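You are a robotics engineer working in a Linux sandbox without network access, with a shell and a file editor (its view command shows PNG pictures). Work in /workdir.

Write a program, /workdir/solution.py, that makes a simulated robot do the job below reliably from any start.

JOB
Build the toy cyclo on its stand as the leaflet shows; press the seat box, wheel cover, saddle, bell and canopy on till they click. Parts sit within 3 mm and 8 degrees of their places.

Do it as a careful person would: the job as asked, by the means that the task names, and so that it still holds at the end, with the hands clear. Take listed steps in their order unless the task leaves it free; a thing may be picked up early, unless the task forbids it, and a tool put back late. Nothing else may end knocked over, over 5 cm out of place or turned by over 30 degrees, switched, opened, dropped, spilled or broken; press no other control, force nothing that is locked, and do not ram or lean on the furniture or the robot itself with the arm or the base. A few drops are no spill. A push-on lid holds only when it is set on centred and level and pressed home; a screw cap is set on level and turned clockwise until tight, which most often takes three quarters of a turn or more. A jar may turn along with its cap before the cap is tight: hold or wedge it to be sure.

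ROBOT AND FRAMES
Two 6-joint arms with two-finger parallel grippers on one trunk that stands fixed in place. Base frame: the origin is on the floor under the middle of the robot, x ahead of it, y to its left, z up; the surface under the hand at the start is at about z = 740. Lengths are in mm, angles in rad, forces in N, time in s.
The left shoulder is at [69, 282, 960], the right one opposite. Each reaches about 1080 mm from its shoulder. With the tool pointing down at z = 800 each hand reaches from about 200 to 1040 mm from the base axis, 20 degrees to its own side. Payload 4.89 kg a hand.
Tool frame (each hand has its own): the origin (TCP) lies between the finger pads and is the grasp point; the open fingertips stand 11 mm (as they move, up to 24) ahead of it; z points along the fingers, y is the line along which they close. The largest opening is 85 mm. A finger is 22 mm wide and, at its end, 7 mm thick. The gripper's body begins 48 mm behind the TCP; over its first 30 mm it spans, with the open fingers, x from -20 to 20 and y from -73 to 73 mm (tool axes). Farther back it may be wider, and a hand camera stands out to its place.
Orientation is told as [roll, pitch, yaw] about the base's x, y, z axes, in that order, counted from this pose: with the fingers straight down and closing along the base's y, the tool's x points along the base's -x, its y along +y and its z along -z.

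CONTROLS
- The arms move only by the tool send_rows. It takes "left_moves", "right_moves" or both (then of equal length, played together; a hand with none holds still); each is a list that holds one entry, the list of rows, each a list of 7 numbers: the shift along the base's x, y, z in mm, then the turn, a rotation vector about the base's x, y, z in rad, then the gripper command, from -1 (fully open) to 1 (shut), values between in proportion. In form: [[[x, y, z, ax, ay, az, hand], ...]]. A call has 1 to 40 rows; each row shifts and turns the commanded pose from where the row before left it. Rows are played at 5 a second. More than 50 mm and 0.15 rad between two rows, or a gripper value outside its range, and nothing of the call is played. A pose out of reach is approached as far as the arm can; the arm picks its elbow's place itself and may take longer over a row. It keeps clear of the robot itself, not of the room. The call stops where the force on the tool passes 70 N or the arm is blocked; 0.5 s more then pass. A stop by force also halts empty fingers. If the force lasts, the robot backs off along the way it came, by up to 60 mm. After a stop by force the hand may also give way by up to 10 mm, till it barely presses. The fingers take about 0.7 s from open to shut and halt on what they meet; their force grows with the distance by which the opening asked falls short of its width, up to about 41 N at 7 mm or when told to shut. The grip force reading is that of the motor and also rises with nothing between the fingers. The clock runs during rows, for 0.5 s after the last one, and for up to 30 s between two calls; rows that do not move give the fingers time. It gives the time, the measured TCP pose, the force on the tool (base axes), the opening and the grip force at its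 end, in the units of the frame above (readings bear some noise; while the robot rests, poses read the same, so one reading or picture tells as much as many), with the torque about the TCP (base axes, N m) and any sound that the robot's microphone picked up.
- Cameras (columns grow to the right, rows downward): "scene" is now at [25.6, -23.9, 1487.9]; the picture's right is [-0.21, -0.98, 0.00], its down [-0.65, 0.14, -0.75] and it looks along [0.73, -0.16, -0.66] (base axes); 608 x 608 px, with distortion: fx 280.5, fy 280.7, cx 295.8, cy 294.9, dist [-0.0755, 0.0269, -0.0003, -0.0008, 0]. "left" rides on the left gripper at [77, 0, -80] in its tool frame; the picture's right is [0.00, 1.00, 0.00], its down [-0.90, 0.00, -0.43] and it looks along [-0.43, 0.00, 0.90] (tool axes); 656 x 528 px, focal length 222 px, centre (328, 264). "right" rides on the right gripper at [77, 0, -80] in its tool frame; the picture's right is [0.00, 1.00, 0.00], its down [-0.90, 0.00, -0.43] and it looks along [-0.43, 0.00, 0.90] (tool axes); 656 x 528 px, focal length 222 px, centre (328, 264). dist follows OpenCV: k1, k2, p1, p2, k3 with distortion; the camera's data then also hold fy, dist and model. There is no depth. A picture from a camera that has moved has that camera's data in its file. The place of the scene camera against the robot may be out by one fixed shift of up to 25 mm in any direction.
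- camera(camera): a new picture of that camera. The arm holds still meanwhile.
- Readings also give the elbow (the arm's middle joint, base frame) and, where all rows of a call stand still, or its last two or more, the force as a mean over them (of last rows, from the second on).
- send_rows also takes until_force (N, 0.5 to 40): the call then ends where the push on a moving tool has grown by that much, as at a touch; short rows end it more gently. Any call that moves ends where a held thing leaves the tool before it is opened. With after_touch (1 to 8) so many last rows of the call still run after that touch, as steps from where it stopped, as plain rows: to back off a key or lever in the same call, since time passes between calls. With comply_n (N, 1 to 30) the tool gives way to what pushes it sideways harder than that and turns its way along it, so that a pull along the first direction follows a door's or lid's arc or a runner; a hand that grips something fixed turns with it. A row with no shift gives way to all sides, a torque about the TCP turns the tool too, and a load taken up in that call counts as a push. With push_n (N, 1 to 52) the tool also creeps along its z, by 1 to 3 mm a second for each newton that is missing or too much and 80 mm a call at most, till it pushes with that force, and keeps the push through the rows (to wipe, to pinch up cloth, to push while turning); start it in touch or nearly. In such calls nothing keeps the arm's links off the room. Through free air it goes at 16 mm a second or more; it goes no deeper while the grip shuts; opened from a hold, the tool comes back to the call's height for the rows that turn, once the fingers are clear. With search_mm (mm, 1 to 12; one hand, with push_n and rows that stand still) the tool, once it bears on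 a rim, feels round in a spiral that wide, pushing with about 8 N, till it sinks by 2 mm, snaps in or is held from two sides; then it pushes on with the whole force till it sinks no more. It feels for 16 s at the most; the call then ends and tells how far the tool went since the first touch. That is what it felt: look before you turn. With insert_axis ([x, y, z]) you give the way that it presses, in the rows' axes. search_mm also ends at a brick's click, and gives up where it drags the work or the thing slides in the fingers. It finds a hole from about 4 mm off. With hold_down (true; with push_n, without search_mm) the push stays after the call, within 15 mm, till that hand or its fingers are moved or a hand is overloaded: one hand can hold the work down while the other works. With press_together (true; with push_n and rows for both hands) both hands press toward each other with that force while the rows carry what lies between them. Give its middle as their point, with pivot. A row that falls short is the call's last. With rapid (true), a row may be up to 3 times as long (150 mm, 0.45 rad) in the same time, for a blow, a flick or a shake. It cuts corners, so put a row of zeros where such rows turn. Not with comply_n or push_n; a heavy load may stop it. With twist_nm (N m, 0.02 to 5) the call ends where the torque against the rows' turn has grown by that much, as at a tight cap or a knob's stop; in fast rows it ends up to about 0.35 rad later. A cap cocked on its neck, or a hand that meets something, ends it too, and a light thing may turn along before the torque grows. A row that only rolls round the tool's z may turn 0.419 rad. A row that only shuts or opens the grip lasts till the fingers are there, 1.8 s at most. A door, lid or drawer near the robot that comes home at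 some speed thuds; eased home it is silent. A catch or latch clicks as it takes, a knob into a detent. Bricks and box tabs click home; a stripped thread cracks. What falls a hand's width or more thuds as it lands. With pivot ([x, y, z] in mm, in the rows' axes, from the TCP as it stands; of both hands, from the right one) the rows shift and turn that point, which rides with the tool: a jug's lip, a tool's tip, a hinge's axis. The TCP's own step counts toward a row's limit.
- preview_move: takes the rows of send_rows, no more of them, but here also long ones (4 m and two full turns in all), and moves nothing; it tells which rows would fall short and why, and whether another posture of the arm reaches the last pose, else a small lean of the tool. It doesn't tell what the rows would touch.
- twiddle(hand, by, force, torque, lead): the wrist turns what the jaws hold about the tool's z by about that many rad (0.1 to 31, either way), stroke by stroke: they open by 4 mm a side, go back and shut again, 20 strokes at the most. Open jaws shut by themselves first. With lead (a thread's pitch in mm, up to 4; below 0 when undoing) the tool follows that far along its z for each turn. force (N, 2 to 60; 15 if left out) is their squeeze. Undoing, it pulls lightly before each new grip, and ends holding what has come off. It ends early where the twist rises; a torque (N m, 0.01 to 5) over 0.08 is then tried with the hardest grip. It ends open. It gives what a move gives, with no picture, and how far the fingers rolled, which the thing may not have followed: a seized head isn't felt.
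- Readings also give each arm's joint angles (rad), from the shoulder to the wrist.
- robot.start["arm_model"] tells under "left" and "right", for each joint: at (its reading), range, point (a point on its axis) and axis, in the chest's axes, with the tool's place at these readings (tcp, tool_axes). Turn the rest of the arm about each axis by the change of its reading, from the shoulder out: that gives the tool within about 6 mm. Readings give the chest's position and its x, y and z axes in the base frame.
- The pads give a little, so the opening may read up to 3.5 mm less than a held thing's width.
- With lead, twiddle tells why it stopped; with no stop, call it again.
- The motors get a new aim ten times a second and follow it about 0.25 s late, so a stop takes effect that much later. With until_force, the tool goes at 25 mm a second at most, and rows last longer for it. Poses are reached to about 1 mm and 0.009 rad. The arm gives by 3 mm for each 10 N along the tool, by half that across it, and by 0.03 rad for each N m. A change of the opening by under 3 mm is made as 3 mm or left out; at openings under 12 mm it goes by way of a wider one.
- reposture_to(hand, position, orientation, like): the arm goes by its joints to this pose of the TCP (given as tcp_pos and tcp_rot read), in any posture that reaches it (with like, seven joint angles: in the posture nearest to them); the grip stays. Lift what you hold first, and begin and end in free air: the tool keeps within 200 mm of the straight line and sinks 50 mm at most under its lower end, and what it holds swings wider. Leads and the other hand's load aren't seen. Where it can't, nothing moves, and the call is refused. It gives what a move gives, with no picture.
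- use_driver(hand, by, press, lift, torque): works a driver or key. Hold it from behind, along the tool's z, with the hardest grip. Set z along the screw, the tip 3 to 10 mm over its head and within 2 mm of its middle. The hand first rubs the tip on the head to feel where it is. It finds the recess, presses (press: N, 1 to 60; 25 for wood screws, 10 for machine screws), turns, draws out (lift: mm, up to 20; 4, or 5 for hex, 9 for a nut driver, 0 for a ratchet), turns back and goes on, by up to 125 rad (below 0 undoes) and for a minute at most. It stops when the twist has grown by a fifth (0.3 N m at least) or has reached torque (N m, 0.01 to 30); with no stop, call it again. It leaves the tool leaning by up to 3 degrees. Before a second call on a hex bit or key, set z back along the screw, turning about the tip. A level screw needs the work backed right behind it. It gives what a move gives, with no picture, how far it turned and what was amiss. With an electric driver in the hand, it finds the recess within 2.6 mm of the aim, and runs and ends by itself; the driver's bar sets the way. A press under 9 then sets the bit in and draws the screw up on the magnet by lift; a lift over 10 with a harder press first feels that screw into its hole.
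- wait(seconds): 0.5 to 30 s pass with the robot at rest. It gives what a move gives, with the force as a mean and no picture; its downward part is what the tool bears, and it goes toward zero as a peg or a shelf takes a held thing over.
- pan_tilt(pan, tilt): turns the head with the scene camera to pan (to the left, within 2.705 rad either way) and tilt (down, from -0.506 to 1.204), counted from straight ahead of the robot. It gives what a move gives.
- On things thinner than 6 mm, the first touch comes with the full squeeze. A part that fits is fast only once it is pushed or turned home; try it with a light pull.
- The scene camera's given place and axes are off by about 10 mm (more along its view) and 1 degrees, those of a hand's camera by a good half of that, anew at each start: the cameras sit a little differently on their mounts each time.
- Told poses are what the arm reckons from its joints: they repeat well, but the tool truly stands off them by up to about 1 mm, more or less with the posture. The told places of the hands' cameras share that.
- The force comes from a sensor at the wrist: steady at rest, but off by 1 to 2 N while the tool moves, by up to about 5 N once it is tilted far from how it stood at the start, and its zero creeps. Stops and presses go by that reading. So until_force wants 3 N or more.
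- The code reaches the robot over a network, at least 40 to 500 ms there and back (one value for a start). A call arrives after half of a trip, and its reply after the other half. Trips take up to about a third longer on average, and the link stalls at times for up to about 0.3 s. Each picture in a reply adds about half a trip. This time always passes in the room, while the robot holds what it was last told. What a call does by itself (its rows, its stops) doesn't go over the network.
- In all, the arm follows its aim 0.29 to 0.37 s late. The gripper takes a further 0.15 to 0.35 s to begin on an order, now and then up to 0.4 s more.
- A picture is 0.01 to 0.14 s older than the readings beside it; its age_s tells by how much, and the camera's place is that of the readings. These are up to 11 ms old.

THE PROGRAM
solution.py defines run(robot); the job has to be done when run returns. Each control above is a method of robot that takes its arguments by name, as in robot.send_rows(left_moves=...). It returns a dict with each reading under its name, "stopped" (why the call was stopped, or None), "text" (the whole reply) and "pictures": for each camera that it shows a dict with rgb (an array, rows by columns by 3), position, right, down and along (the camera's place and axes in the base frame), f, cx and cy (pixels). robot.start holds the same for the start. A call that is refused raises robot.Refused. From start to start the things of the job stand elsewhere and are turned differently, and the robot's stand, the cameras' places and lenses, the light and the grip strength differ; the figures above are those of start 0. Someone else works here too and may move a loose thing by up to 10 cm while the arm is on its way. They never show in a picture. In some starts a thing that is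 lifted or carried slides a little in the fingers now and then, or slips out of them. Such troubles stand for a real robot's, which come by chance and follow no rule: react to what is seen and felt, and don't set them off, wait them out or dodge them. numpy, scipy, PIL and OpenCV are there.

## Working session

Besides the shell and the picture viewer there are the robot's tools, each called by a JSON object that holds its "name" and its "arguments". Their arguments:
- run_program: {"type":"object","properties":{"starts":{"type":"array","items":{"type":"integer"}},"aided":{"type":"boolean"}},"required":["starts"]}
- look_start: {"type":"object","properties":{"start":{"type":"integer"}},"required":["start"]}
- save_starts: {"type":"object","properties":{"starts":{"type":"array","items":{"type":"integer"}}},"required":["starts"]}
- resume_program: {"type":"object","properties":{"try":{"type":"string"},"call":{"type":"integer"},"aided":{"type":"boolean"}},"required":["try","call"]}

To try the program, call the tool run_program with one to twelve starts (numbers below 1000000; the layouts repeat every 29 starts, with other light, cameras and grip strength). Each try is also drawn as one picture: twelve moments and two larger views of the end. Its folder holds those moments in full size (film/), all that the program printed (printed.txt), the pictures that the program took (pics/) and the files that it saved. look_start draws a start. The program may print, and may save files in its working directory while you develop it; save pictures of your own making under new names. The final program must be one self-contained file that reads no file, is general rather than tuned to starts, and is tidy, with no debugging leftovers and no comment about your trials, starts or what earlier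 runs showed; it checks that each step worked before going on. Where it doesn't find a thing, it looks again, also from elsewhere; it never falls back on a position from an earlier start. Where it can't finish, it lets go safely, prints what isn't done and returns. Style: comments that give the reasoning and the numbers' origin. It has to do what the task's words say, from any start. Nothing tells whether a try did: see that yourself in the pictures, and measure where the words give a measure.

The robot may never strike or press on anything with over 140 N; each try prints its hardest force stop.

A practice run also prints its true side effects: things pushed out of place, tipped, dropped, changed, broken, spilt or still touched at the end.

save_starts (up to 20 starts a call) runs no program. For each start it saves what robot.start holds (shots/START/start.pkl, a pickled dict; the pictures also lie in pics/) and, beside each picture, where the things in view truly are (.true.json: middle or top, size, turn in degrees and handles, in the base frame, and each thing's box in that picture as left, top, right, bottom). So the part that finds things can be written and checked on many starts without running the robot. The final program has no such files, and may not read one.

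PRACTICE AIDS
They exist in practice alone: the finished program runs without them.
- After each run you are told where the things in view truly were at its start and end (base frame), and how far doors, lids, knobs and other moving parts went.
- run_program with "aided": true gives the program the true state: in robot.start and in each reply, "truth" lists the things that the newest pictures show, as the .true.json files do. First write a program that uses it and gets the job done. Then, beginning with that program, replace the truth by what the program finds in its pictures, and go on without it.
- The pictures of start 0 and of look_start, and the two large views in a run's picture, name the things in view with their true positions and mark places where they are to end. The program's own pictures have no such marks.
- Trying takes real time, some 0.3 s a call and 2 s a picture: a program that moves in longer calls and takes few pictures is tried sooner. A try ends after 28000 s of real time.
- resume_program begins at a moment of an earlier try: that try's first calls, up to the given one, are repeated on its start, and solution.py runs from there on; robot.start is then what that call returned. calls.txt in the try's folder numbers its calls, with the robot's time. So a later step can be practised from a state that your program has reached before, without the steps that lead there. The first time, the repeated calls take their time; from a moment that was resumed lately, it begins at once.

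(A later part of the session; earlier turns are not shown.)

{"name": "run_program", "arguments": {"starts": [104,107,108,110,112,113,115,116], "aided": true}}

```text
start 104: the program ran to its end; ended at 964 s after 387 calls; force stops 0; side effects: none; picture: runs/044_start104/film.png
truly, at the start (base frame, mm): cyclo frame middle [545.0, 63.0, 753.0], turned -175.0 degrees; front wheel pair middle [715.0, 224.0, 786.0], turned -90.0 degrees; pedal crank middle [525.0, 226.0, 786.0], turned -90.0 degrees; single wheel middle [610.0, 226.0, 786.0], turned -90.0 degrees; footrest middle [709.0, -404.0, 760.0], turned 27.0 degrees; handlebar middle [504.0, -475.0, 784.0], turned -100.0 degrees; seat pad middle [685.0, -206.0, 748.0], turned 56.0 degrees; backrest middle [655.0, -581.0, 784.0], turned -142.0 degrees; seat box middle [442.0, -324.0, 759.0], turned 13.0 degrees; wheel cover middle [775.0, -245.0, 761.0], turned -86.0 degrees; saddle middle [542.0, -573.0, 753.0], turned -98.0 degrees; bell middle [500.0, -521.0, 748.0], turned -80.0 degrees; canopy middle [726.0, -95.0, 749.0], turned 47.0 degrees
truly, at the end (base frame, mm): cyclo frame middle [570.0, -145.0, 797.0], turned -90.0 degrees; front wheel pair middle [571.0, -68.0, 795.0], turned -90.0 degrees; pedal crank middle [570.0, -173.0, 795.0], turned -90.0 degrees; single wheel middle [569.0, -263.0, 795.0], turned -90.0 degrees; footrest middle [570.0, -7.0, 820.0], turned -90.0 degrees; handlebar middle [570.0, -130.0, 844.0], turned -90.0 degrees; seat pad middle [570.0, -62.0, 837.0], turned 0.0 degrees; backrest middle [570.0, -95.0, 873.0], turned -92.0 degrees; seat box middle [570.0, -70.0, 819.0], turned -90.0 degrees; wheel cover middle [569.0, -263.0,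 821.0], turned -90.0 degrees; saddle middle [570.0, -171.0, 834.0], turned -91.0 degrees; bell middle [570.0, -130.0, 888.0], turned -89.0 degrees; canopy middle [571.0, -63.0, 918.0], turned -92.0 degrees
.11] sup 0.43/1 0.45/3 0.45/3 0.45/3 0.42/1 0.17/-12 of 59
   [107] seat single wheel [-0.46  0.13 -0.15] [ 2.75 -0.04  1.66] sup 0.34/103
[107] seat box: right FINAL w=67.6 open 85/82 tilt 0/0 cost 1.4 at [ 442. -324.] (0.4s)
   [123] grip [-0.05 -0.2  -0.08] [-0.01 -0.12  0.07] shift [ 0.98  0.41 -0.71] sup 0.42/1 0.42/-0 0.40/-2 0.41/-1 0.26/-38 0.28/-41 of 136
   [125] touch 4 N at [ 0.18 -0.04  0.06]
   HEARD 135 snap 16
[136] wheel cover: right FINAL w=46.8 open 67/67 tilt 0/0 cost 1.0 at [ 776. -245.] (0.1s)
   [157] touch 4 N at [0.49 0.05 6.95]
   HEARD 175 snap 22
[177] footrest: right FINAL w=53.6 open 74/74 tilt 0/0 cost 1.3 at [ 714. -402.] (0.1s)
[197] saddle: right via [ 732.2 -400.   740. ] [0. 0. 0.] w=43.2 open 50/63 tilt 38/53 cost 7.8 at [ 576. -580.] (1.6s)
[213] saddle: right FINAL w=43.2 open 63/63 tilt 0/0 cost 0.9 at [ 732. -400.] (0.1s)
   HEARD 241 snap 22
[242] seat pad: right FINAL w=49.6 open 70/64 tilt 0/0 cost 1.3 at [ 685. -206.] (0.2s)
seat pad: the fingers closed to 0 mm, not 50, on the seat pad
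[252] seat pad: right FINAL w=49.6 open 70/64 tilt 0/0 cost 1.3 at [ 686. -206.] (0.5s)
   [255] find seat pad (1 views, 1, 0s) area 0.95 edges 0.83/70 [ 716.5 -277.6  740. ] [   0.    -0.  -125.8] mid [ 716. -278.  748.] {'centre': [717.0, -276.0, 748.0], 'yaw': 54.0, 'tilt': 0}
seat pad: the seat pad isn't where it was
   [262] find seat pad (3 views, 1, 0s) area 0.97 edges 0.86/186 [ 717.9 -276.6  739.9] [  -0.     0.  -125.5] mid [ 718. -277.  748.] {'centre': [717.0, -276.0, 748.0], 'yaw': 54.0, 'tilt': 0}
[262] seat pad: right FINAL w=49.6 open 70/64 tilt 0/0 cost 1.3 at [ 718. -277.] (0.1s)
[282] handlebar: right FINAL w=19.8 open 40/40 tilt 0/0 cost 2.1 at [ 505. -475.] (0.4s)
[301] bell: right FINAL w=17.9 open 38/38 tilt 0/0 cost 1.5 at [ 501. -521.] (3.1s)
   [317] grip [-0.16 -0.07  0.7 ] [ 0.01 -0.08 -0.  ] shift [ 1.47  0.66 -0.56] sup 0.42/1 0.46/2 0.44/1 0.41/0 0.42/1 0.50/3 of 35
   HEARD 327 snap 8
[328] backrest: right FINAL w=53.8 open 74/74 tilt 0/0 cost 0.9 at [ 654. -583.] (0.1s)
   [344] touch 4 N at [-0.02 -0.14  8.46]
[348] canopy: right FINAL w=53.8 open 74/74 tilt 0/0 cost 1.3 at [727. -95.] (0.1s)
   [365] touch 4 N at [ 0.28 -0.09  7.06]
   [366] touch 6 N at [ 0.14 -0.01  6.73]
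   HEARD 376 snap 16
   [381] seat canopy [-0.34 -0.2  -1.31] [-0.97 -0.02  0.05] sup 0.95/379
   [384] seat canopy [-0.11  0.61 -0.22] [-0.37  0.32 -0.55] sup 0.95/349
The cyclo is built.
calls 387 sim 964s real 893s off: []

start 107: the program ran to its end; ended at 829 s after 361 calls; force stops 0; side effects: none; picture: runs/044_start107/film.png
truly, at the start (base frame, mm): cyclo frame middle [774.0, 221.0, 753.0], turned -1.0 degrees; front wheel pair middle [815.0, 324.0, 786.0], turned -90.0 degrees; pedal crank middle [625.0, 326.0, 786.0], turned -90.0 degrees; single wheel middle [710.0, 326.0, 786.0], turned -90.0 degrees; footrest middle [822.0, -316.0, 760.0], turned -152.0 degrees; handlebar middle [654.0, -391.0, 784.0], turned -96.0 degrees; seat pad middle [538.0, -468.0, 748.0], turned -92.0 degrees; backrest middle [613.0, -264.0, 784.0], turned -83.0 degrees; seat box middle [809.0, -96.0, 759.0], turned -87.0 degrees; wheel cover middle [565.0, -145.0, 761.0], turned -79.0 degrees; saddle middle [764.0, -467.0, 753.0], turned 120.0 degrees; bell middle [942.0, -414.0, 748.0], turned 39.0 degrees; canopy middle [543.0, 102.0, 749.0], turned -2.0 degrees
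truly, at the end (base frame, mm): cyclo frame middle [670.0, -45.0, 797.0], turned -90.0 degrees; front wheel pair middle [671.0, 31.0, 795.0], turned -90.0 degrees; pedal crank middle [670.0, -74.0, 795.0], turned -90.0 degrees; single wheel middle [670.0, -164.0, 795.0], turned -90.0 degrees; footrest middle [670.0, 93.0, 820.0], turned -90.0 degrees; handlebar middle [670.0, -31.0, 844.0], turned 90.0 degrees; seat pad middle [671.0, 38.0, 837.0], turned -180.0 degrees; backrest middle [670.0, 5.0, 873.0], turned -91.0 degrees; seat box middle [670.0, 30.0, 819.0], turned -90.0 degrees; wheel cover middle [670.0, -163.0, 821.0], turned -90.0 degrees; saddle middle [670.0, -71.0, 834.0], turned -90.0 degrees; bell middle [670.0, -31.0, 888.0], turned -148.0 degrees; canopy middle [671.0, 37.0, 918.0], turned -92.0 degrees
   mounts ['[ -2.7  -4.  -10.1] [ 0.2  0.4 -0.4]', '[-5.7 -5.5 -1.5] [ 0.6  0.  -0.3]'] stand [670.1  72.5 740.8] [  0.1   0.1 -89.9]
[28] frame: left FINAL w=21.8 open 42/42 tilt 0/0 cost 1.5 at [697. 223.] (0.1s)
   [39] SLID [-0.64 -0.8   2.74] [ 0.16 -0.55  0.03] shift [-1.   -0.68 -0.16] sup 0.69/154 0.86/254 0.59/104 0.84/245 0.11/-163 0.07/-172 of 430
   [44] touch 4 N at [-0.35 -0.22  0.01]
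[47] front wheel pair: left FINAL w=9.3 open 29/29 tilt 0/0 cost 0.9 at [815. 325.] (0.5s)
   [66] seat front wheel pair [-0.22  0.06 -1.56] [-1.5   0.01  0.76] sup 0.68/275
[66] pedal crank: left FINAL w=36 open 56/56 tilt 0/0 cost 2.9 at [625. 326.] (1.8s)
[85] single wheel: left FINAL w=9.3 open 29/29 tilt 1/0 cost 1.7 at [710. 326.] (0.5s)
[104] seat box: right FINAL w=67.6 open 85/82 tilt 0/0 cost 1.5 at [809. -96.] (0.1s)
   HEARD 129 snap 8
[130] wheel cover: right FINAL w=46.8 open 67/67 tilt 0/0 cost 1.3 at [ 565. -145.] (0.3s)
   HEARD 168 snap 22
[170] footrest: right FINAL w=53.6 open 74/74 tilt 0/0 cost 1.5 at [ 820. -317.] (0.1s)
[190] saddle: right via [530.  -47.8 740. ] [ 0.  0. 90.] w=43.2 open 63/63 tilt 39/53 cost 6.9 at [ 735. -482.] (0.3s)
[207] saddle: right FINAL w=43.2 open 63/63 tilt 0/0 cost 0.9 at [530. -48.] (0.2s)
   HEARD 233 snap 16
[234] seat pad: right FINAL w=49.6 open 70/64 tilt 0/0 cost 1.4 at [ 539. -468.] (0.3s)
   [246] SLID [-0.08 -0.18  5.84] [-0.02 -0.17 -0.13] shift [ 1.01 -0.42 -0.04] sup 0.37/-13 0.91/36 0.91/37 0.91/38 0.68/16 0.71/18 of 86
[254] handlebar: right FINAL w=19.8 open 40/40 tilt 0/0 cost 2.1 at [ 655. -391.] (0.3s)
[273] bell: right FINAL w=17.9 open 38/38 tilt 0/0 cost 1.5 at [ 943. -413.] (2.7s)
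   [291] touch 4 N at [-0.01 -0.06  0.69]
   [294] seat bell [-0.19  0.21  1.57] [-1.52  0.65  0.19] sup 0.65/50
   HEARD 301 snap 16
[302] backrest: right FINAL w=53.8 open 74/74 tilt 0/0 cost 0.9 at [ 614. -266.] (0.1s)
[321] canopy: left FINAL w=53.8 open 74/74 tilt 0/0 cost 1.5 at [543. 102.] (0.4s)
   [337] touch 4 N at [ 0.4  -0.01  6.68]
   [338] touch 6 N at [ 0.17 -0.03  6.05]
   [345] touch 4 N at [ 0.12 -0.51  6.27]
   HEARD 349 snap 16
   [354] seat canopy [-0.61  0.22 -0.46] [ 0.36 -0.34 -1.36] sup 0.97/404
   [358] seat canopy [-0.43  0.51 -0.66] [-0.37  0.17 -0.36] sup 0.96/343
The cyclo is built.
calls 361 sim 829s real 803s off: ['front wheel pair [ 0.9 -1.4 -0.2] tilt 15', 'handlebar [-0.1 -1.4 -1.3] tilt 0']

start 108: the program ran to its end; ended at 904 s after 405 calls; force stops 0; side effects: none; picture: runs/044_start108/film.png
truly, at the start (base frame, mm): cyclo frame middle [571.0, 41.0, 753.0], turned 43.0 degrees; front wheel pair middle [865.0, 275.0, 786.0], turned -90.0 degrees; pedal crank middle [675.0, 276.0, 786.0], turned -90.0 degrees; single wheel middle [760.0, 276.0, 786.0], turned -90.0 degrees; footrest middle [767.0, -377.0, 760.0], turned 87.0 degrees; handlebar middle [712.0, -519.0, 784.0], turned -62.0 degrees; seat pad middle [890.0, -363.0, 748.0], turned 8.0 degrees; backrest middle [562.0, -388.0, 784.0], turned 106.0 degrees; seat box middle [880.0, -194.0, 759.0], turned -12.0 degrees; wheel cover middle [663.0, -352.0, 761.0], turned 148.0 degrees; saddle middle [617.0, -206.0, 753.0], turned -28.0 degrees; bell middle [887.0, -464.0, 748.0], turned 49.0 degrees; canopy middle [868.0, -72.0, 749.0], turned 54.0 degrees
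truly, at the end (base frame, mm): cyclo frame middle [720.0, -95.0, 797.0], turned -90.0 degrees; front wheel pair middle [721.0, -18.0, 795.0], turned -90.0 degrees; pedal crank middle [720.0, -123.0, 795.0], turned -90.0 degrees; single wheel middle [719.0, -213.0, 795.0], turned -90.0 degrees; footrest middle [721.0, 43.0, 820.0], turned -90.0 degrees; handlebar middle [720.0, -80.0, 844.0], turned -90.0 degrees; seat pad middle [721.0, -12.0, 837.0], turned -180.0 degrees; backrest middle [720.0, -45.0, 873.0], turned -91.0 degrees; seat box middle [720.0, -20.0, 819.0], turned -90.0 degrees; wheel cover middle [719.0, -213.0, 821.0], turned -90.0 degrees; saddle middle [720.0, -121.0, 834.0], turned -90.0 degrees; bell middle [720.0, -80.0, 888.0], turned 54.0 degrees; canopy middle [721.0, -13.0, 918.0], turned -92.0 degrees
3 open 29/29 tilt 0/0 cost 1.0 at [865. 275.] (0.3s)
[87] pedal crank: left FINAL w=36 open 56/56 tilt 0/0 cost 3.0 at [675. 276.] (4.5s)
[106] single wheel: left FINAL w=9.3 open 29/29 tilt 8/8 cost 2.8 at [760. 276.] (1.0s)
[125] seat box: right FINAL w=67.6 open 85/82 tilt 0/0 cost 1.4 at [ 880. -194.] (0.1s)
   [143] touch 4 N at [0.04 0.27 6.75]
   HEARD 153 snap 12
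[154] wheel cover: right FINAL w=46.8 open 67/67 tilt 0/0 cost 1.0 at [ 663. -352.] (0.1s)
   [176] touch 4 N at [-0.2   0.18  6.49]
   HEARD 194 snap 22
[196] footrest: right FINAL w=53.6 open 74/74 tilt 0/0 cost 1.4 at [ 767. -372.] (0.2s)
[216] saddle: right via [530.  -22.8 740. ] [ 0.  0. 90.] w=43.2 open 63/63 tilt 38/53 cost 6.9 at [ 635. -176.] (1.1s)
   STOP 226 stopped in row 6 (right hand): the held thing left the tool; the commanded pose is now the measured  [ 633.3 -176.5  782.5] [ 87.4 -10.9 -27.5]
saddle: stopped in row 6 (right hand): the held thing left the tool; the commanded pose is now the measured one
   [235] find saddle (3 views, 6t, 5s) area 0.90 edges 0.59/283 [ 621.1 -172.9  753.4] [ 89.2 -10.5  -1.8] mid [ 618. -207.  753.] {'centre': [618.0, -207.0, 753.0], 'yaw': -2.0, 'tilt': 90}
[235] saddle: right via [ 532.2 -200.   740. ] [0. 0. 0.] w=43.2 open 63/63 tilt 38/53 cost 8.2 at [ 621. -173.] (1.3s)
[250] saddle: right FINAL w=43.2 open 63/63 tilt 0/0 cost 0.9 at [ 532. -200.] (0.1s)
   HEARD 276 snap 22
[277] seat pad: right FINAL w=49.6 open 70/64 tilt 0/0 cost 1.3 at [ 890. -363.] (0.1s)
   [294] touch 4 N at [ 0.47 -0.12  7.97]
   [295] touch 6 N at [ 0.36 -0.15  7.97]
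   [300] SLID [-0.15 -0.08  4.98] [-0.    0.22 -0.04] shift [ 0.28  0.24 -0.54] sup 0.37/-14 0.86/31 0.86/31 0.86/32 0.61/13 0.66/13 of 94
   [305] touch 4 N at [0.09 0.01 7.6 ]
[309] handlebar: right FINAL w=19.8 open 40/40 tilt 0/0 cost 2.0 at [ 712. -519.] (0.4s)
[329] bell: right FINAL w=17.9 open 38/38 tilt 0/0 cost 1.5 at [ 887. -463.] (2.2s)
   [347] seat bell [0.16 0.4  1.58] [-0.4   1.44  0.03] sup 0.74/44
   HEARD 353 snap 12
[354] backrest: right FINAL w=53.8 open 74/74 tilt 0/0 cost 0.9 at [ 561. -385.] (0.1s)
[373] canopy: right FINAL w=53.8 open 74/74 tilt 0/0 cost 1.3 at [868. -72.] (0.1s)
   HEARD 394 snap 30
   [399] seat canopy [-0.28 -0.4  -0.84] [-0.79  0.14  0.17] sup 0.95/378
   [402] seat canopy [-0.22  0.26 -0.25] [-0.15  0.26 -0.46] sup 0.96/354
The cyclo is built.
calls 405 sim 904s real 861s off: ['seat pad [ 1.3 -0.8  0.4] tilt 0', 'canopy [ 1.4 -0.9  0.3] tilt 0']

start 110: the program ran to its end; ended at 791 s after 350 calls; force stops 0; side effects: none; picture: runs/044_start110/film.png
truly, at the start (base frame, mm): cyclo frame middle [551.0, 203.0, 753.0], turned 18.0 degrees; front wheel pair middle [765.0, 374.0, 786.0], turned -90.0 degrees; pedal crank middle [575.0, 376.0, 786.0], turned -90.0 degrees; single wheel middle [660.0, 376.0, 786.0], turned -90.0 degrees; footrest middle [766.0, -102.0, 760.0], turned 104.0 degrees; handlebar middle [610.0, -263.0, 784.0], turned -108.0 degrees; seat pad middle [620.0, -421.0, 748.0], turned 0.0 degrees; backrest middle [799.0, -331.0, 784.0], turned -141.0 degrees; seat box middle [467.0, -376.0, 759.0], turned 109.0 degrees; wheel cover middle [497.0, -142.0, 761.0], turned 76.0 degrees; saddle middle [426.0, -267.0, 753.0], turned -78.0 degrees; bell middle [699.0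, -327.0, 748.0], turned 54.0 degrees; canopy middle [752.0, 185.0, 749.0], turned 92.0 degrees
truly, at the end (base frame, mm): cyclo frame middle [620.0, 5.0, 797.0], turned -90.0 degrees; front wheel pair middle [621.0, 82.0, 795.0], turned -91.0 degrees; pedal crank middle [620.0, -23.0, 795.0], turned -90.0 degrees; single wheel middle [619.0, -113.0, 795.0], turned -90.0 degrees; footrest middle [620.0, 142.0, 820.0], turned -90.0 degrees; handlebar middle [620.0, 19.0, 844.0], turned -90.0 degrees; seat pad middle [621.0, 87.0, 836.0], turned 0.0 degrees; backrest middle [620.0, 55.0, 872.0], turned -92.0 degrees; seat box middle [620.0, 80.0, 819.0], turned -90.0 degrees; wheel cover middle [619.0, -113.0, 821.0], turned -90.0 degrees; saddle middle [620.0, -21.0, 834.0], turned -90.0 degrees; bell middle [620.0, 19.0, 888.0], turned 159.0 degrees; canopy middle [621.0, 87.0, 918.0], turned -92.0 degrees
   mounts ['[ -0.7  -4.7 -10.9] [-0.6  0.1  0.3]', '[-2.1 -2.7  0.3] [-0.3  0.1 -0.1]'] stand [619.6 121.9 740.1] [ -0.  -0. -90.]
[28] frame: left FINAL w=21.8 open 36/42 tilt 0/0 cost 1.5 at [478. 179.] (0.9s)
[47] front wheel pair: left FINAL w=9.3 open 29/29 tilt 0/0 cost 0.9 at [765. 374.] (0.2s)
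   [57] grip [-0.11  0.22 -0.59] [-0.31 -0.06 -0.05] shift [ 0.02 -0.14  0.81] sup 0.42/-3 0.42/-5 0.43/-0 0.43/0 0.43/-3 0.44/0 of 395
   [60] grip [0.1  0.13 0.01] [-0.09  0.   -0.12] shift [-0.04 -0.16  0.45] sup 0.37/-24 0.37/-26 0.38/-23 0.37/-26 0.38/-20 0.36/-27 of 389
[65] pedal crank: left FINAL w=36 open 56/56 tilt 0/0 cost 2.8 at [575. 375.] (1.4s)
[83] single wheel: left FINAL w=9.3 open 29/29 tilt 0/0 cost 1.6 at [660. 375.] (0.5s)
   [102] seat single wheel [-1.08  0.08  0.6 ] [-0.39 -0.11 -0.23] sup 0.41/59
[102] seat box: right FINAL w=67.6 open 85/82 tilt 0/0 cost 1.6 at [ 466. -376.] (0.3s)
   HEARD 129 snap 16
[130] wheel cover: right FINAL w=46.8 open 67/67 tilt 0/0 cost 1.0 at [ 497. -142.] (0.1s)
   HEARD 170 snap 22
[172] footrest: left FINAL w=53.6 open 74/74 tilt 0/0 cost 1.5 at [764. -98.] (0.7s)
[192] saddle: right via [431.6 -98.4 740. ] [ 0.  0. 45.] w=10 open 30/30 tilt 31/60 cost 10.4 at [ 459. -262.] (1.2s)
[208] saddle: right FINAL w=43.2 open 63/63 tilt 0/0 cost 0.9 at [432. -98.] (0.1s)
   [224] touch 4 N at [0.22 0.32 0.77]
   HEARD 235 snap 22
[236] seat pad: right FINAL w=49.6 open 70/64 tilt 0/0 cost 1.5 at [ 619. -421.] (0.4s)
[255] handlebar: right FINAL w=19.8 open 40/40 tilt 0/0 cost 2.1 at [ 609. -264.] (1.0s)
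[274] bell: right FINAL w=17.9 open 38/38 tilt 0/0 cost 1.6 at [ 698. -327.] (1.3s)
   HEARD 299 snap 8
[300] backrest: right FINAL w=53.8 open 74/74 tilt 0/0 cost 1.0 at [ 797. -333.] (0.1s)
[318] canopy: left FINAL w=53.8 open 74/74 tilt 0/0 cost 1.3 at [751. 185.] (0.1s)
   HEARD 339 snap 22
   [344] seat canopy [-0.29 -0.12 -0.67] [ 0.11 -0.43 -1.28] sup 0.91/433
   [347] seat canopy [-0.05  0.22 -0.05] [-0.15 -0.05 -0.64] sup 0.91/312
The cyclo is built.
calls 350 sim 791s real 742s off: ['seat pad [ 1.4 -1.  -0.6] tilt 0']

start 112: the program ran to its end; ended at 904 s after 353 calls; force stops 0; side effects: none; picture: runs/044_start112/film.png
truly, at the start (base frame, mm): cyclo frame middle [714.0, 210.0, 753.0], turned -167.0 degrees; front wheel pair middle [865.0, 374.0, 786.0], turned -90.0 degrees; pedal crank middle [675.0, 376.0, 786.0], turned -90.0 degrees; single wheel middle [760.0, 376.0, 786.0], turned -90.0 degrees; footrest middle [925.0, 65.0, 760.0], turned 8.0 degrees; handlebar middle [904.0, -286.0, 784.0], turned -112.0 degrees; seat pad middle [810.0, -439.0, 748.0], turned 43.0 degrees; backrest middle [935.0, -159.0, 784.0], turned 136.0 degrees; seat box middle [841.0, -132.0, 759.0], turned 93.0 degrees; wheel cover middle [619.0, -180.0, 761.0], turned -45.0 degrees; saddle middle [529.0, -59.0, 753.0], turned 66.0 degrees; bell middle [813.0, -212.0, 748.0], turned 135.0 degrees; canopy middle [549.0, 57.0, 749.0], turned 87.0 degrees
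truly, at the end (base frame, mm): cyclo frame middle [720.0, 5.0, 797.0], turned -90.0 degrees; front wheel pair middle [719.0, 82.0, 795.0], turned -90.0 degrees; pedal crank middle [720.0, -23.0, 795.0], turned -90.0 degrees; single wheel middle [720.0, -113.0, 795.0], turned -90.0 degrees; footrest middle [721.0, 142.0, 820.0], turned -90.0 degrees; handlebar middle [721.0, 20.0, 844.0], turned -90.0 degrees; seat pad middle [720.0, 88.0, 837.0], turned -90.0 degrees; backrest middle [720.0, 55.0, 873.0], turned -92.0 degrees; seat box middle [720.0, 80.0, 819.0], turned -91.0 degrees; wheel cover middle [720.0, -113.0, 821.0], turned 90.0 degrees; saddle middle [720.0, -21.0, 834.0], turned -90.0 degrees; bell middle [721.0, 20.0, 888.0], turned -109.0 degrees; canopy middle [721.0, 87.0, 918.0], turned -92.0 degrees
 [675. 375.] (1.2s)
   [78] grip [0.21 0.22 0.33] [-0.14  0.05  0.11] shift [-0.04 -0.37 -0.27] sup 0.43/7 0.43/7 0.43/6 0.42/5 0.51/18 0.40/3 of 121
[83] single wheel: left FINAL w=9.3 open 29/29 tilt 0/0 cost 1.6 at [760. 375.] (0.3s)
   [96] SLID [-0.18 -0.03  2.98] [-0.06 -0.06 -0.15] shift [-0.24 -0.41 -0.1 ] sup 0.36/-3 0.47/5 0.49/6 0.49/6 0.15/-12 0.20/-16 of 65
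   [104] seat single wheel [-0.86 -0.39  0.15] [-0.    0.03  0.15] sup 0.37/67
[104] seat box: right FINAL w=67.6 open 85/82 tilt 0/0 cost 1.6 at [ 840. -131.] (0.3s)
   [121] touch 4 N at [-0.21 -0.25  0.55]
   HEARD 130 snap 12
[131] wheel cover: right FINAL w=46.8 open 67/67 tilt 0/0 cost 1.3 at [ 619. -180.] (0.2s)
   [149] SLID [-0.22  0.27  5.57] [-0.14  0.85  0.1 ] shift [0.3  2.   0.18] sup 0.32/-14 0.75/55 0.76/56 0.76/56 0.30/-13 0.20/-26 of 136
   HEARD 171 snap 22
[173] footrest: left FINAL w=53.6 open 74/74 tilt 7/8 cost 2.8 at [928.  65.] (0.2s)
[192] saddle: right via [555.  -97.8 740. ] [ 0.  0. 90.] w=43.2 open 63/63 tilt 38/53 cost 6.9 at [499. -43.] (0.7s)
[209] saddle: right FINAL w=43.2 open 63/63 tilt 0/0 cost 0.9 at [555. -98.] (0.2s)
   HEARD 235 snap 16
[236] seat pad: right FINAL w=49.6 open 70/64 tilt 0/0 cost 1.5 at [ 809. -438.] (0.3s)
   [239] find seat pad (1 views, 1, 0s) area 0.96 edges 0.85/101 [ 810.8 -436.2  740.2] [ -0.   -0.1 -46.9] mid [ 811. -436.  749.] {'centre': [810.0, -439.0, 748.0], 'yaw': 43.0, 'tilt': 0}
[256] handlebar: right FINAL w=19.8 open 40/40 tilt 0/0 cost 2.1 at [ 903. -286.] (0.5s)
[275] bell: right FINAL w=17.9 open 38/38 tilt 0/0 cost 1.6 at [ 813. -212.] (1.9s)
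   [289] grip [0.02 0.19 0.69] [-0.07 -0.05  0.01] shift [ 1.79  0.74 -0.48] sup 0.38/-0 0.36/-1 0.39/-0 0.39/-0 0.44/1 0.36/-1 of 27
   HEARD 300 snap 12
[301] backrest: right FINAL w=53.8 open 74/74 tilt 7/7 cost 1.7 at [ 932. -157.] (0.1s)
   [304] find backrest (1 views, 1, 0s) area 0.97 edges 0.73/114 [ 931.9 -154.4  740.2] [  0.  -0. 136.] mid [ 934. -156.  785.] {'centre': [935.0, -159.0, 784.0], 'yaw': 136.0, 'tilt': 0}
[320] canopy: left FINAL w=53.8 open 74/74 tilt 0/0 cost 1.3 at [548.  58.] (0.1s)
   [338] touch 4 N at [-0.4  -0.59  6.3 ]
   HEARD 342 snap 16
   [347] seat canopy [-0.36  0.46 -1.17] [-0.36  0.1  -0.87] sup 0.92/374
   [350] seat canopy [ 0.04  0.15 -0.11] [-0.16  0.24 -0.36] sup 0.93/352
The cyclo is built.
calls 353 sim 904s real 846s off: ['footrest [ 1.6 -1.1 -0.1] tilt 0', 'handlebar [ 1.6 -0.2 -1. ] tilt 0', 'bell [ 1.6 -0.2 -0.5] tilt 0']

start 113: the program ran to its end; ended at 827 s after 354 calls; force stops 0; side effects: none; picture: runs/044_start113/film.png
truly, at the start (base frame, mm): cyclo frame middle [641.0, 241.0, 753.0], turned -9.0 degrees; front wheel pair middle [765.0, 374.0, 786.0], turned -90.0 degrees; pedal crank middle [575.0, 376.0, 786.0], turned -90.0 degrees; single wheel middle [660.0, 376.0, 786.0], turned -90.0 degrees; footrest middle [838.0, 5.0, 760.0], turned -75.0 degrees; handlebar middle [803.0, -299.0, 784.0], turned -105.0 degrees; seat pad middle [768.0, -109.0, 748.0], turned 42.0 degrees; backrest middle [624.0, -288.0, 784.0], turned 167.0 degrees; seat box middle [431.0, -273.0, 759.0], turned 107.0 degrees; wheel cover middle [580.0, -404.0, 761.0], turned -52.0 degrees; saddle middle [710.0, -257.0, 753.0], turned 161.0 degrees; bell middle [427.0, -183.0, 748.0], turned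 172.0 degrees; canopy middle [756.0, 89.0, 749.0], turned -9.0 degrees
truly, at the end (base frame, mm): cyclo frame middle [620.0, 5.0, 797.0], turned -90.0 degrees; front wheel pair middle [621.0, 82.0, 795.0], turned -90.0 degrees; pedal crank middle [620.0, -24.0, 795.0], turned -90.0 degrees; single wheel middle [619.0, -113.0, 795.0], turned -90.0 degrees; footrest middle [621.0, 143.0, 820.0], turned -91.0 degrees; handlebar middle [620.0, 20.0, 844.0], turned 90.0 degrees; seat pad middle [620.0, 88.0, 837.0], turned -91.0 degrees; backrest middle [620.0, 55.0, 873.0], turned -92.0 degrees; seat box middle [620.0, 80.0, 819.0], turned -90.0 degrees; wheel cover middle [619.0, -113.0, 821.0], turned 90.0 degrees; saddle middle [620.0, -21.0, 834.0], turned -90.0 degrees; bell middle [620.0, 20.0, 888.0], turned -151.0 degrees; canopy middle [621.0, 87.0, 918.0], turned -92.0 degrees
   mounts ['[-5.5  3.5 -5.6] [-0.1 -0.3  0.2]', '[-2.7  0.8  0.9] [ 0.4  0.1 -0.1]'] stand [620.1 122.2 740.2] [  0.1   0.  -89.9]
[28] frame: left FINAL w=21.8 open 42/42 tilt 0/0 cost 1.4 at [565. 253.] (0.4s)
[46] front wheel pair: left FINAL w=9.3 open 29/29 tilt 0/0 cost 0.9 at [765. 375.] (0.2s)
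   [65] seat front wheel pair [-0.44 -0.31 -1.63] [-1.26 -0.15  0.69] sup 0.70/293
[65] pedal crank: left FINAL w=36 open 56/56 tilt 0/0 cost 2.8 at [575. 376.] (1.3s)
[83] single wheel: left FINAL w=9.3 open 29/29 tilt 1/0 cost 1.6 at [660. 376.] (0.5s)
[102] seat box: right FINAL w=67.6 open 85/82 tilt 0/0 cost 1.6 at [ 431. -273.] (0.4s)
   HEARD 131 snap 30
[132] wheel cover: right FINAL w=46.8 open 67/67 tilt 0/0 cost 1.0 at [ 581. -404.] (0.1s)
   HEARD 172 snap 30
[174] footrest: left FINAL w=53.6 open 74/74 tilt 0/0 cost 1.3 at [839.   1.] (0.2s)
   [189] SLID [ 0.39  0.15 -0.94] [-0.13 -1.24  0.08] shift [ 0.36 -0.28  0.37] sup 0.46/21 0.46/35 0.03/-24 0.07/-19 0.01/-37 0.04/-25 of 47
   [191] grip [-0.02 -0.06 -0.03] [-0.02 -0.09  0.03] shift [ 0.59 -0.15  0.23] sup 0.31/31 0.32/33 0.15/-25 0.32/33 0.06/-37 0.04/-29 of 44
[196] saddle: right via [ 502.8 -275.   740. ] [  0.   0. 180.] w=43.2 open 63/63 tilt 46/45 cost 6.8 at [ 698. -289.] (0.5s)
[213] saddle: right FINAL w=43.2 open 63/63 tilt 0/0 cost 0.9 at [ 503. -275.] (0.2s)
   HEARD 238 snap 12
[239] seat pad: right FINAL w=49.6 open 70/64 tilt 0/0 cost 1.5 at [ 769. -108.] (0.7s)
[259] handlebar: right FINAL w=19.8 open 40/40 tilt 0/0 cost 2.1 at [ 803. -299.] (0.5s)
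[278] bell: right FINAL w=17.9 open 38/38 tilt 0/0 cost 1.6 at [ 428. -182.] (4.2s)
   [297] seat bell [ 0.35 -0.44  1.56] [ 0.33  1.06 -0.28] sup 0.67/57
   HEARD 304 snap 16
[305] backrest: right FINAL w=53.8 open 74/74 tilt 0/0 cost 1.0 at [ 622. -288.] (0.2s)
[325] canopy: left FINAL w=53.8 open 74/74 tilt 0/0 cost 1.4 at [756.  89.] (0.1s)
   HEARD 343 snap 12
   [348] seat canopy [ 0.22  0.53 -0.64] [-0.13 -0.99 -1.11] sup 0.94/532
   [351] seat canopy [-0.01  0.34 -0.08] [-0.25  0.18 -0.41] sup 0.96/323
The cyclo is built.
calls 354 sim 827s real 789s off: []

start 115: the program ran to its end; ended at 978 s after 383 calls; force stops 1, the hardest at 70 N; side effects: none; picture: runs/044_start115/film.png
truly, at the start (base frame, mm): cyclo frame middle [666.0, 153.0, 753.0], turned -2.0 degrees; front wheel pair middle [765.0, 324.0, 786.0], turned -90.0 degrees; pedal crank middle [575.0, 326.0, 786.0], turned -90.0 degrees; single wheel middle [660.0, 326.0, 786.0], turned -90.0 degrees; footrest middle [752.0, -210.0, 760.0], turned 163.0 degrees; handlebar middle [628.0, -394.0, 784.0], turned -95.0 degrees; seat pad middle [691.0, -499.0, 748.0], turned -88.0 degrees; backrest middle [827.0, -300.0, 784.0], turned -154.0 degrees; seat box middle [456.0, -95.0, 759.0], turned 65.0 degrees; wheel cover middle [588.0, -578.0, 761.0], turned -147.0 degrees; saddle middle [446.0, -260.0, 753.0], turned -175.0 degrees; bell middle [565.0, -243.0, 748.0], turned -64.0 degrees; canopy middle [790.0, -14.0, 749.0], turned 123.0 degrees
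truly, at the end (base frame, mm): cyclo frame middle [620.0, -45.0, 797.0], turned -90.0 degrees; front wheel pair middle [621.0, 32.0, 795.0], turned -90.0 degrees; pedal crank middle [620.0, -73.0, 795.0], turned -90.0 degrees; single wheel middle [619.0, -163.0, 795.0], turned -91.0 degrees; footrest middle [620.0, 92.0, 820.0], turned -90.0 degrees; handlebar middle [620.0, -31.0, 844.0], turned -90.0 degrees; seat pad middle [620.0, 38.0, 837.0], turned 179.0 degrees; backrest middle [620.0, 5.0, 873.0], turned -92.0 degrees; seat box middle [620.0, 30.0, 819.0], turned -90.0 degrees; wheel cover middle [619.0, -163.0, 821.0], turned 90.0 degrees; saddle middle [620.0, -71.0, 834.0], turned -90.0 degrees; bell middle [620.0, -31.0, 888.0], turned 119.0 degrees; canopy middle [621.0, 37.0, 918.0], turned -92.0 degrees
at [660. 325.] (0.5s)
   [109] grip [-0.31  0.18  0.28] [-0.3  -0.11 -0.07] shift [0.14 0.19 0.57] sup 0.45/3 0.44/2 0.42/1 0.45/3 0.20/-8 0.14/-12 of 62
   [114] seat single wheel [-0.41  0.04 -0.31] [ 0.71  0.01 -0.07] sup 0.44/59
[114] seat box: right FINAL w=67.6 open 85/82 tilt 0/0 cost 1.5 at [456. -95.] (0.2s)
   [130] grip [-0.02 -0.35 -0.06] [ 0.13 -0.06 -0.01] shift [0.67 0.95 0.09] sup 0.43/-13 0.43/-13 0.14/-53 0.43/-13 0.30/-40 0.08/-21 of 131
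   [132] touch 4 N at [ 0.07 -0.02  7.34]
   [133] touch 6 N at [-0.26  0.27  6.34]
   [138] grip [ 0.31  0.06 -0.28] [-0.02 -0.03 -0.04] shift [0.76 0.5  0.37] sup 0.44/-12 0.46/-9 0.45/-10 0.45/-9 0.21/-49 0.04/-27 of 129
   [140] touch 4 N at [ 0.17 -0.    6.35]
   HEARD 152 snap 22
[153] wheel cover: right FINAL w=46.8 open 67/67 tilt 0/0 cost 1.0 at [ 588. -578.] (0.1s)
   STOP 187 stopped in row 18 (left hand): the force on the tool passed its limit at 70 N (the readings are from None
wheel cover: stopped in row 18 (left hand): the force on the tool passed its limit at 70 N (the readings are from after the stop); the commanded pose is now the measured one
   HEARD 202 snap 22
[204] footrest: right FINAL w=53.6 open 74/74 tilt 0/0 cost 1.5 at [ 749. -209.] (0.2s)
[224] saddle: right via [ 455.  -122.8  740. ] [ 0.  0. 90.] w=43.2 open 63/63 tilt 38/53 cost 6.9 at [ 447. -294.] (0.4s)
   [236] SLID [-1.08 -0.23  0.09] [ 0.3  -1.7   0.14] shift [ 0.81 -0.11  0.1 ] sup 0.64/10 0.71/20 0.71/23 0.71/23 0.28/-30 0.33/-23 of 96
[240] saddle: right FINAL w=43.2 open 63/63 tilt 0/0 cost 0.9 at [ 455. -123.] (0.2s)
   HEARD 265 snap 12
[266] seat pad: right FINAL w=49.6 open 70/64 tilt 0/0 cost 1.3 at [ 692. -499.] (0.3s)
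[288] handlebar: right FINAL w=19.8 open 40/40 tilt 0/0 cost 2.0 at [ 628. -394.] (0.3s)
[306] bell: right FINAL w=17.9 open 38/38 tilt 0/0 cost 1.7 at [ 565. -244.] (1.4s)
   [318] grip [-0.38 -0.42 -0.36] [ 0.16 -0.06  0.  ] shift [0.19 0.06 0.37] sup 0.35/-1 0.32/-1 0.42/0 0.37/-1 0.08/-10 0.23/-4 of 22
   HEARD 332 snap 12
[333] backrest: right FINAL w=53.8 open 74/74 tilt 0/0 cost 0.9 at [ 825. -302.] (0.1s)
   [352] seat backrest [-0.85 -0.37 -1.19] [ 0.54 -0.42 -0.1 ] sup 0.56/100
[352] canopy: left FINAL w=53.8 open 74/74 tilt 0/0 cost 1.3 at [790. -14.] (0.1s)
   HEARD 371 snap 12
   [376] seat canopy [-0.24  0.07 -0.83] [-0.48  0.04 -0.06] sup 0.95/371
   [380] seat canopy [-0.02  0.41 -0.03] [-0.19  0.1  -0.87] sup 0.95/333
The cyclo is built.
calls 383 sim 978s real 922s off: []

start 116: the program ran to its end; ended at 806 s after 357 calls; force stops 0; side effects: none; picture: runs/044_start116/film.png
truly, at the start (base frame, mm): cyclo frame middle [610.0, 113.0, 753.0], turned 174.0 degrees; front wheel pair middle [815.0, 274.0, 786.0], turned -90.0 degrees; pedal crank middle [625.0, 276.0, 786.0], turned -90.0 degrees; single wheel middle [710.0, 276.0, 786.0], turned -90.0 degrees; footrest middle [802.0, -330.0, 760.0], turned 121.0 degrees; handlebar middle [753.0, -402.0, 784.0], turned -113.0 degrees; seat pad middle [805.0, -46.0, 748.0], turned -30.0 degrees; backrest middle [786.0, -210.0, 784.0], turned -107.0 degrees; seat box middle [879.0, -179.0, 759.0], turned 82.0 degrees; wheel cover middle [855.0, -503.0, 761.0], turned 166.0 degrees; saddle middle [722.0, -554.0, 753.0], turned 111.0 degrees; bell middle [630.0, -461.0, 748.0], turned 117.0 degrees; canopy middle [830.0, 72.0, 749.0], turned 20.0 degrees
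truly, at the end (base frame, mm): cyclo frame middle [670.0, -95.0, 797.0], turned -90.0 degrees; front wheel pair middle [670.0, -18.0, 795.0], turned -91.0 degrees; pedal crank middle [669.0, -123.0, 795.0], turned -90.0 degrees; single wheel middle [669.0, -213.0, 795.0], turned -90.0 degrees; footrest middle [670.0, 43.0, 820.0], turned -90.0 degrees; handlebar middle [670.0, -81.0, 844.0], turned -90.0 degrees; seat pad middle [670.0, -12.0, 837.0], turned -90.0 degrees; backrest middle [670.0, -45.0, 873.0], turned -92.0 degrees; seat box middle [670.0, -20.0, 819.0], turned -90.0 degrees; wheel cover middle [669.0, -213.0, 821.0], turned 90.0 degrees; saddle middle [670.0, -121.0, 834.0], turned -90.0 degrees; bell middle [670.0, -81.0, 888.0], turned 15.0 degrees; canopy middle [671.0, -13.0, 918.0], turned -91.0 degrees
   mounts ['[-4.4  3.3 -1.5] [-0.1 -0.1 -0. ]', '[ 0.9  4.  -7.4] [ 0.  -0.1 -0.3]'] stand [669.2  22.9 739.9] [ -0.1   0.1 -90. ]
[28] frame: left FINAL w=21.8 open 36/42 tilt 0/0 cost 1.6 at [685. 106.] (0.5s)
   [35] SIDESTEP [6. 0. 0.] (0.1s)
[48] front wheel pair: left FINAL w=9.3 open 29/29 tilt 0/0 cost 1.0 at [814. 275.] (0.3s)
   [67] seat front wheel pair [-0.51 -0.95 -1.12] [-1.34 -0.07  0.23] sup 0.64/312
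[67] pedal crank: left FINAL w=36 open 56/56 tilt 1/0 cost 3.1 at [624. 276.] (2.7s)
[85] single wheel: left FINAL w=9.3 open 29/29 tilt 0/0 cost 1.8 at [709. 276.] (0.7s)
   [96] grip [ 0.02 -0.31 -0.18] [0.31 0.01 0.06] shift [ 0.25 -0.7   0.09] sup 0.43/3 0.43/3 0.43/3 0.42/2 0.40/0 0.25/-11 of 110
   [104] seat single wheel [-0.49  0.42 -0.68] [ 2.16 -0.07 -0.78] sup 0.39/90
[104] seat box: right FINAL w=67.6 open 85/82 tilt 0/0 cost 1.4 at [ 878. -178.] (0.2s)
   [120] SLID [ 0.01 -0.02  0.19] [-0.04 -1.16 -0.  ] shift [-0.33  0.79  0.04] sup 0.78/61 0.76/79 0.75/78 0.74/77 0.73/75 0.55/6 of 123
   HEARD 131 snap 12
[132] wheel cover: right FINAL w=46.8 open 67/67 tilt 0/0 cost 1.0 at [ 854. -502.] (0.1s)
   [153] touch 4 N at [-0.14 -0.53  6.61]
   HEARD 171 snap 22
[173] footrest: right FINAL w=53.6 open 68/74 tilt 0/0 cost 1.5 at [ 799. -326.] (0.4s)
   [191] touch 4 N at [ 0.01  0.01 -0.  ]
[194] saddle: right via [530.  -72.8 740. ] [ 0.  0. 90.] w=43.2 open 63/63 tilt 46/45 cost 6.8 at [ 689. -563.] (0.5s)
[210] saddle: right FINAL w=43.2 open 63/63 tilt 0/0 cost 0.9 at [530. -73.] (0.1s)
   [227] touch 4 N at [-0.11 -0.14  0.51]
   HEARD 238 snap 22
[239] seat pad: right FINAL w=49.6 open 70/64 tilt 0/0 cost 1.3 at [804. -45.] (0.3s)
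[258] handlebar: right FINAL w=19.8 open 40/40 tilt 0/0 cost 2.1 at [ 752. -400.] (0.4s)
[277] bell: right FINAL w=17.9 open 38/38 tilt 0/0 cost 1.5 at [ 629. -460.] (2.8s)
   [297] seat bell [-0.25  0.51 -0.26] [-1.19 -0.09 -0.04] sup 0.38/41
   HEARD 302 snap 8
[303] backrest: right FINAL w=53.8 open 74/74 tilt 0/0 cost 0.9 at [ 785. -211.] (0.1s)
[322] canopy: left FINAL w=53.8 open 74/74 tilt 0/0 cost 1.4 at [829.  73.] (0.1s)
   HEARD 345 snap 22
   [350] seat canopy [-0.25  0.19 -0.93] [-0.28  0.11 -0.45] sup 0.95/364
   [354] seat canopy [-0.38  0.46 -0.81] [-0.3  -0.05 -0.08] sup 0.96/300
The cyclo is built.
calls 357 sim 806s real 789s off: ['handlebar [ 0.7 -1.8 -0.5] tilt 0', 'bell [ 0.6 -1.7 -0. ] tilt 0', 'canopy [ 1.6 -0.7  0.6] tilt 0']
```

```bash
cd /workdir; ls; wc -l src/*.py; ls runs | tail -20; sed -n 175,195p runs/044_start115/calls.txt
```

```text
ba.py
ba2.py
ba3.py
chk.py
col.py
cov.py
cov_d0.txt
cov_d1.txt
cov_n0.txt
cov_n1.txt
d2.sh
dev.py
dry.py
e1.py
e2.py
ed1.py
ed2.py
ed3.py
ex.py
ex0.py
fit8.pkl
layouts.pkl
lib0.py
lib1.py
lk.py
lp.py
lv.py
mk.sh
models.py
mont.py
o1.txt
o2.txt
p.out
p1.py
p2.py
p3.py
p4.py
p5.py
pics
poses29.pkl
poses32.pkl
poses34.pkl
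poses36.pkl
poses37.pkl
poses40.pkl
poses42.pkl
poses45.pkl
poses51.pkl
poses52.pkl
r1.py
r2.py
r3.py
r4.py
r5.py
res.py
runs
sb.py
shots
solution.py
src
src_old
src_v1
src_v2
src_v3
src_v4
src_v5
src_v6
src_v7
src_v8
st.pkl
st2.pkl
start0
stuck.pkl
sv.py
sv2.py
t1.py
t10.py
t11.py
t12.py
t13.py
t14.py
t15.py
t16.py
t17.py
t18.py
t19.py
t2.py
t20.py
t21.py
t22.py
t23.py
t24.py
t25.py
t26.py
t27.py
t28.py
t29.py
t3.py
t30.py
t31.py
t32.py
t33.py
t34.py
t35.py
t36.py
t37.py
t38.py
t39.py
t4.py
t40.py
t41.py
t42.py
t5.py
t6.py
t7.py
t8.py
t9.py
tab.py
tv.py
v
   232 src/a_geom.py
    14 src/b_paint.py
   159 src/c_parts.py
   228 src/d_vision.py
   297 src/e_find.py
   177 src/f_arm.py
   256 src/g_plan.py
   781 src/h_job.py
   119 src/z_dev.py
  2263 total
043_start103
043_start104
043_start105
043_start106
043_start107
043_start108
043_start109
043_start110
043_start111
043_start112
043_start113
043_start114
044_start104
044_start107
044_start108
044_start110
044_start112
044_start113
044_start115
044_start116
175 437.8 s send_rows
176 440.6 s send_rows
177 442.6 s send_rows
178 444.7 s send_rows
179 445.1 s camera
180 450.6 s send_rows
181 452.4 s send_rows
182 458.2 s send_rows
183 459.4 s send_rows
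184 462.1 s send_rows
185 463.9 s send_rows
186 466.1 s send_rows
187 470.5 s send_rows
188 472.7 s send_rows
189 476.9 s send_rows
190 478.3 s send_rows
191 480.1 s send_rows
192 481.3 s send_rows
193 483.9 s send_rows
194 485.7 s send_rows
195 487.2 s send_rows
```

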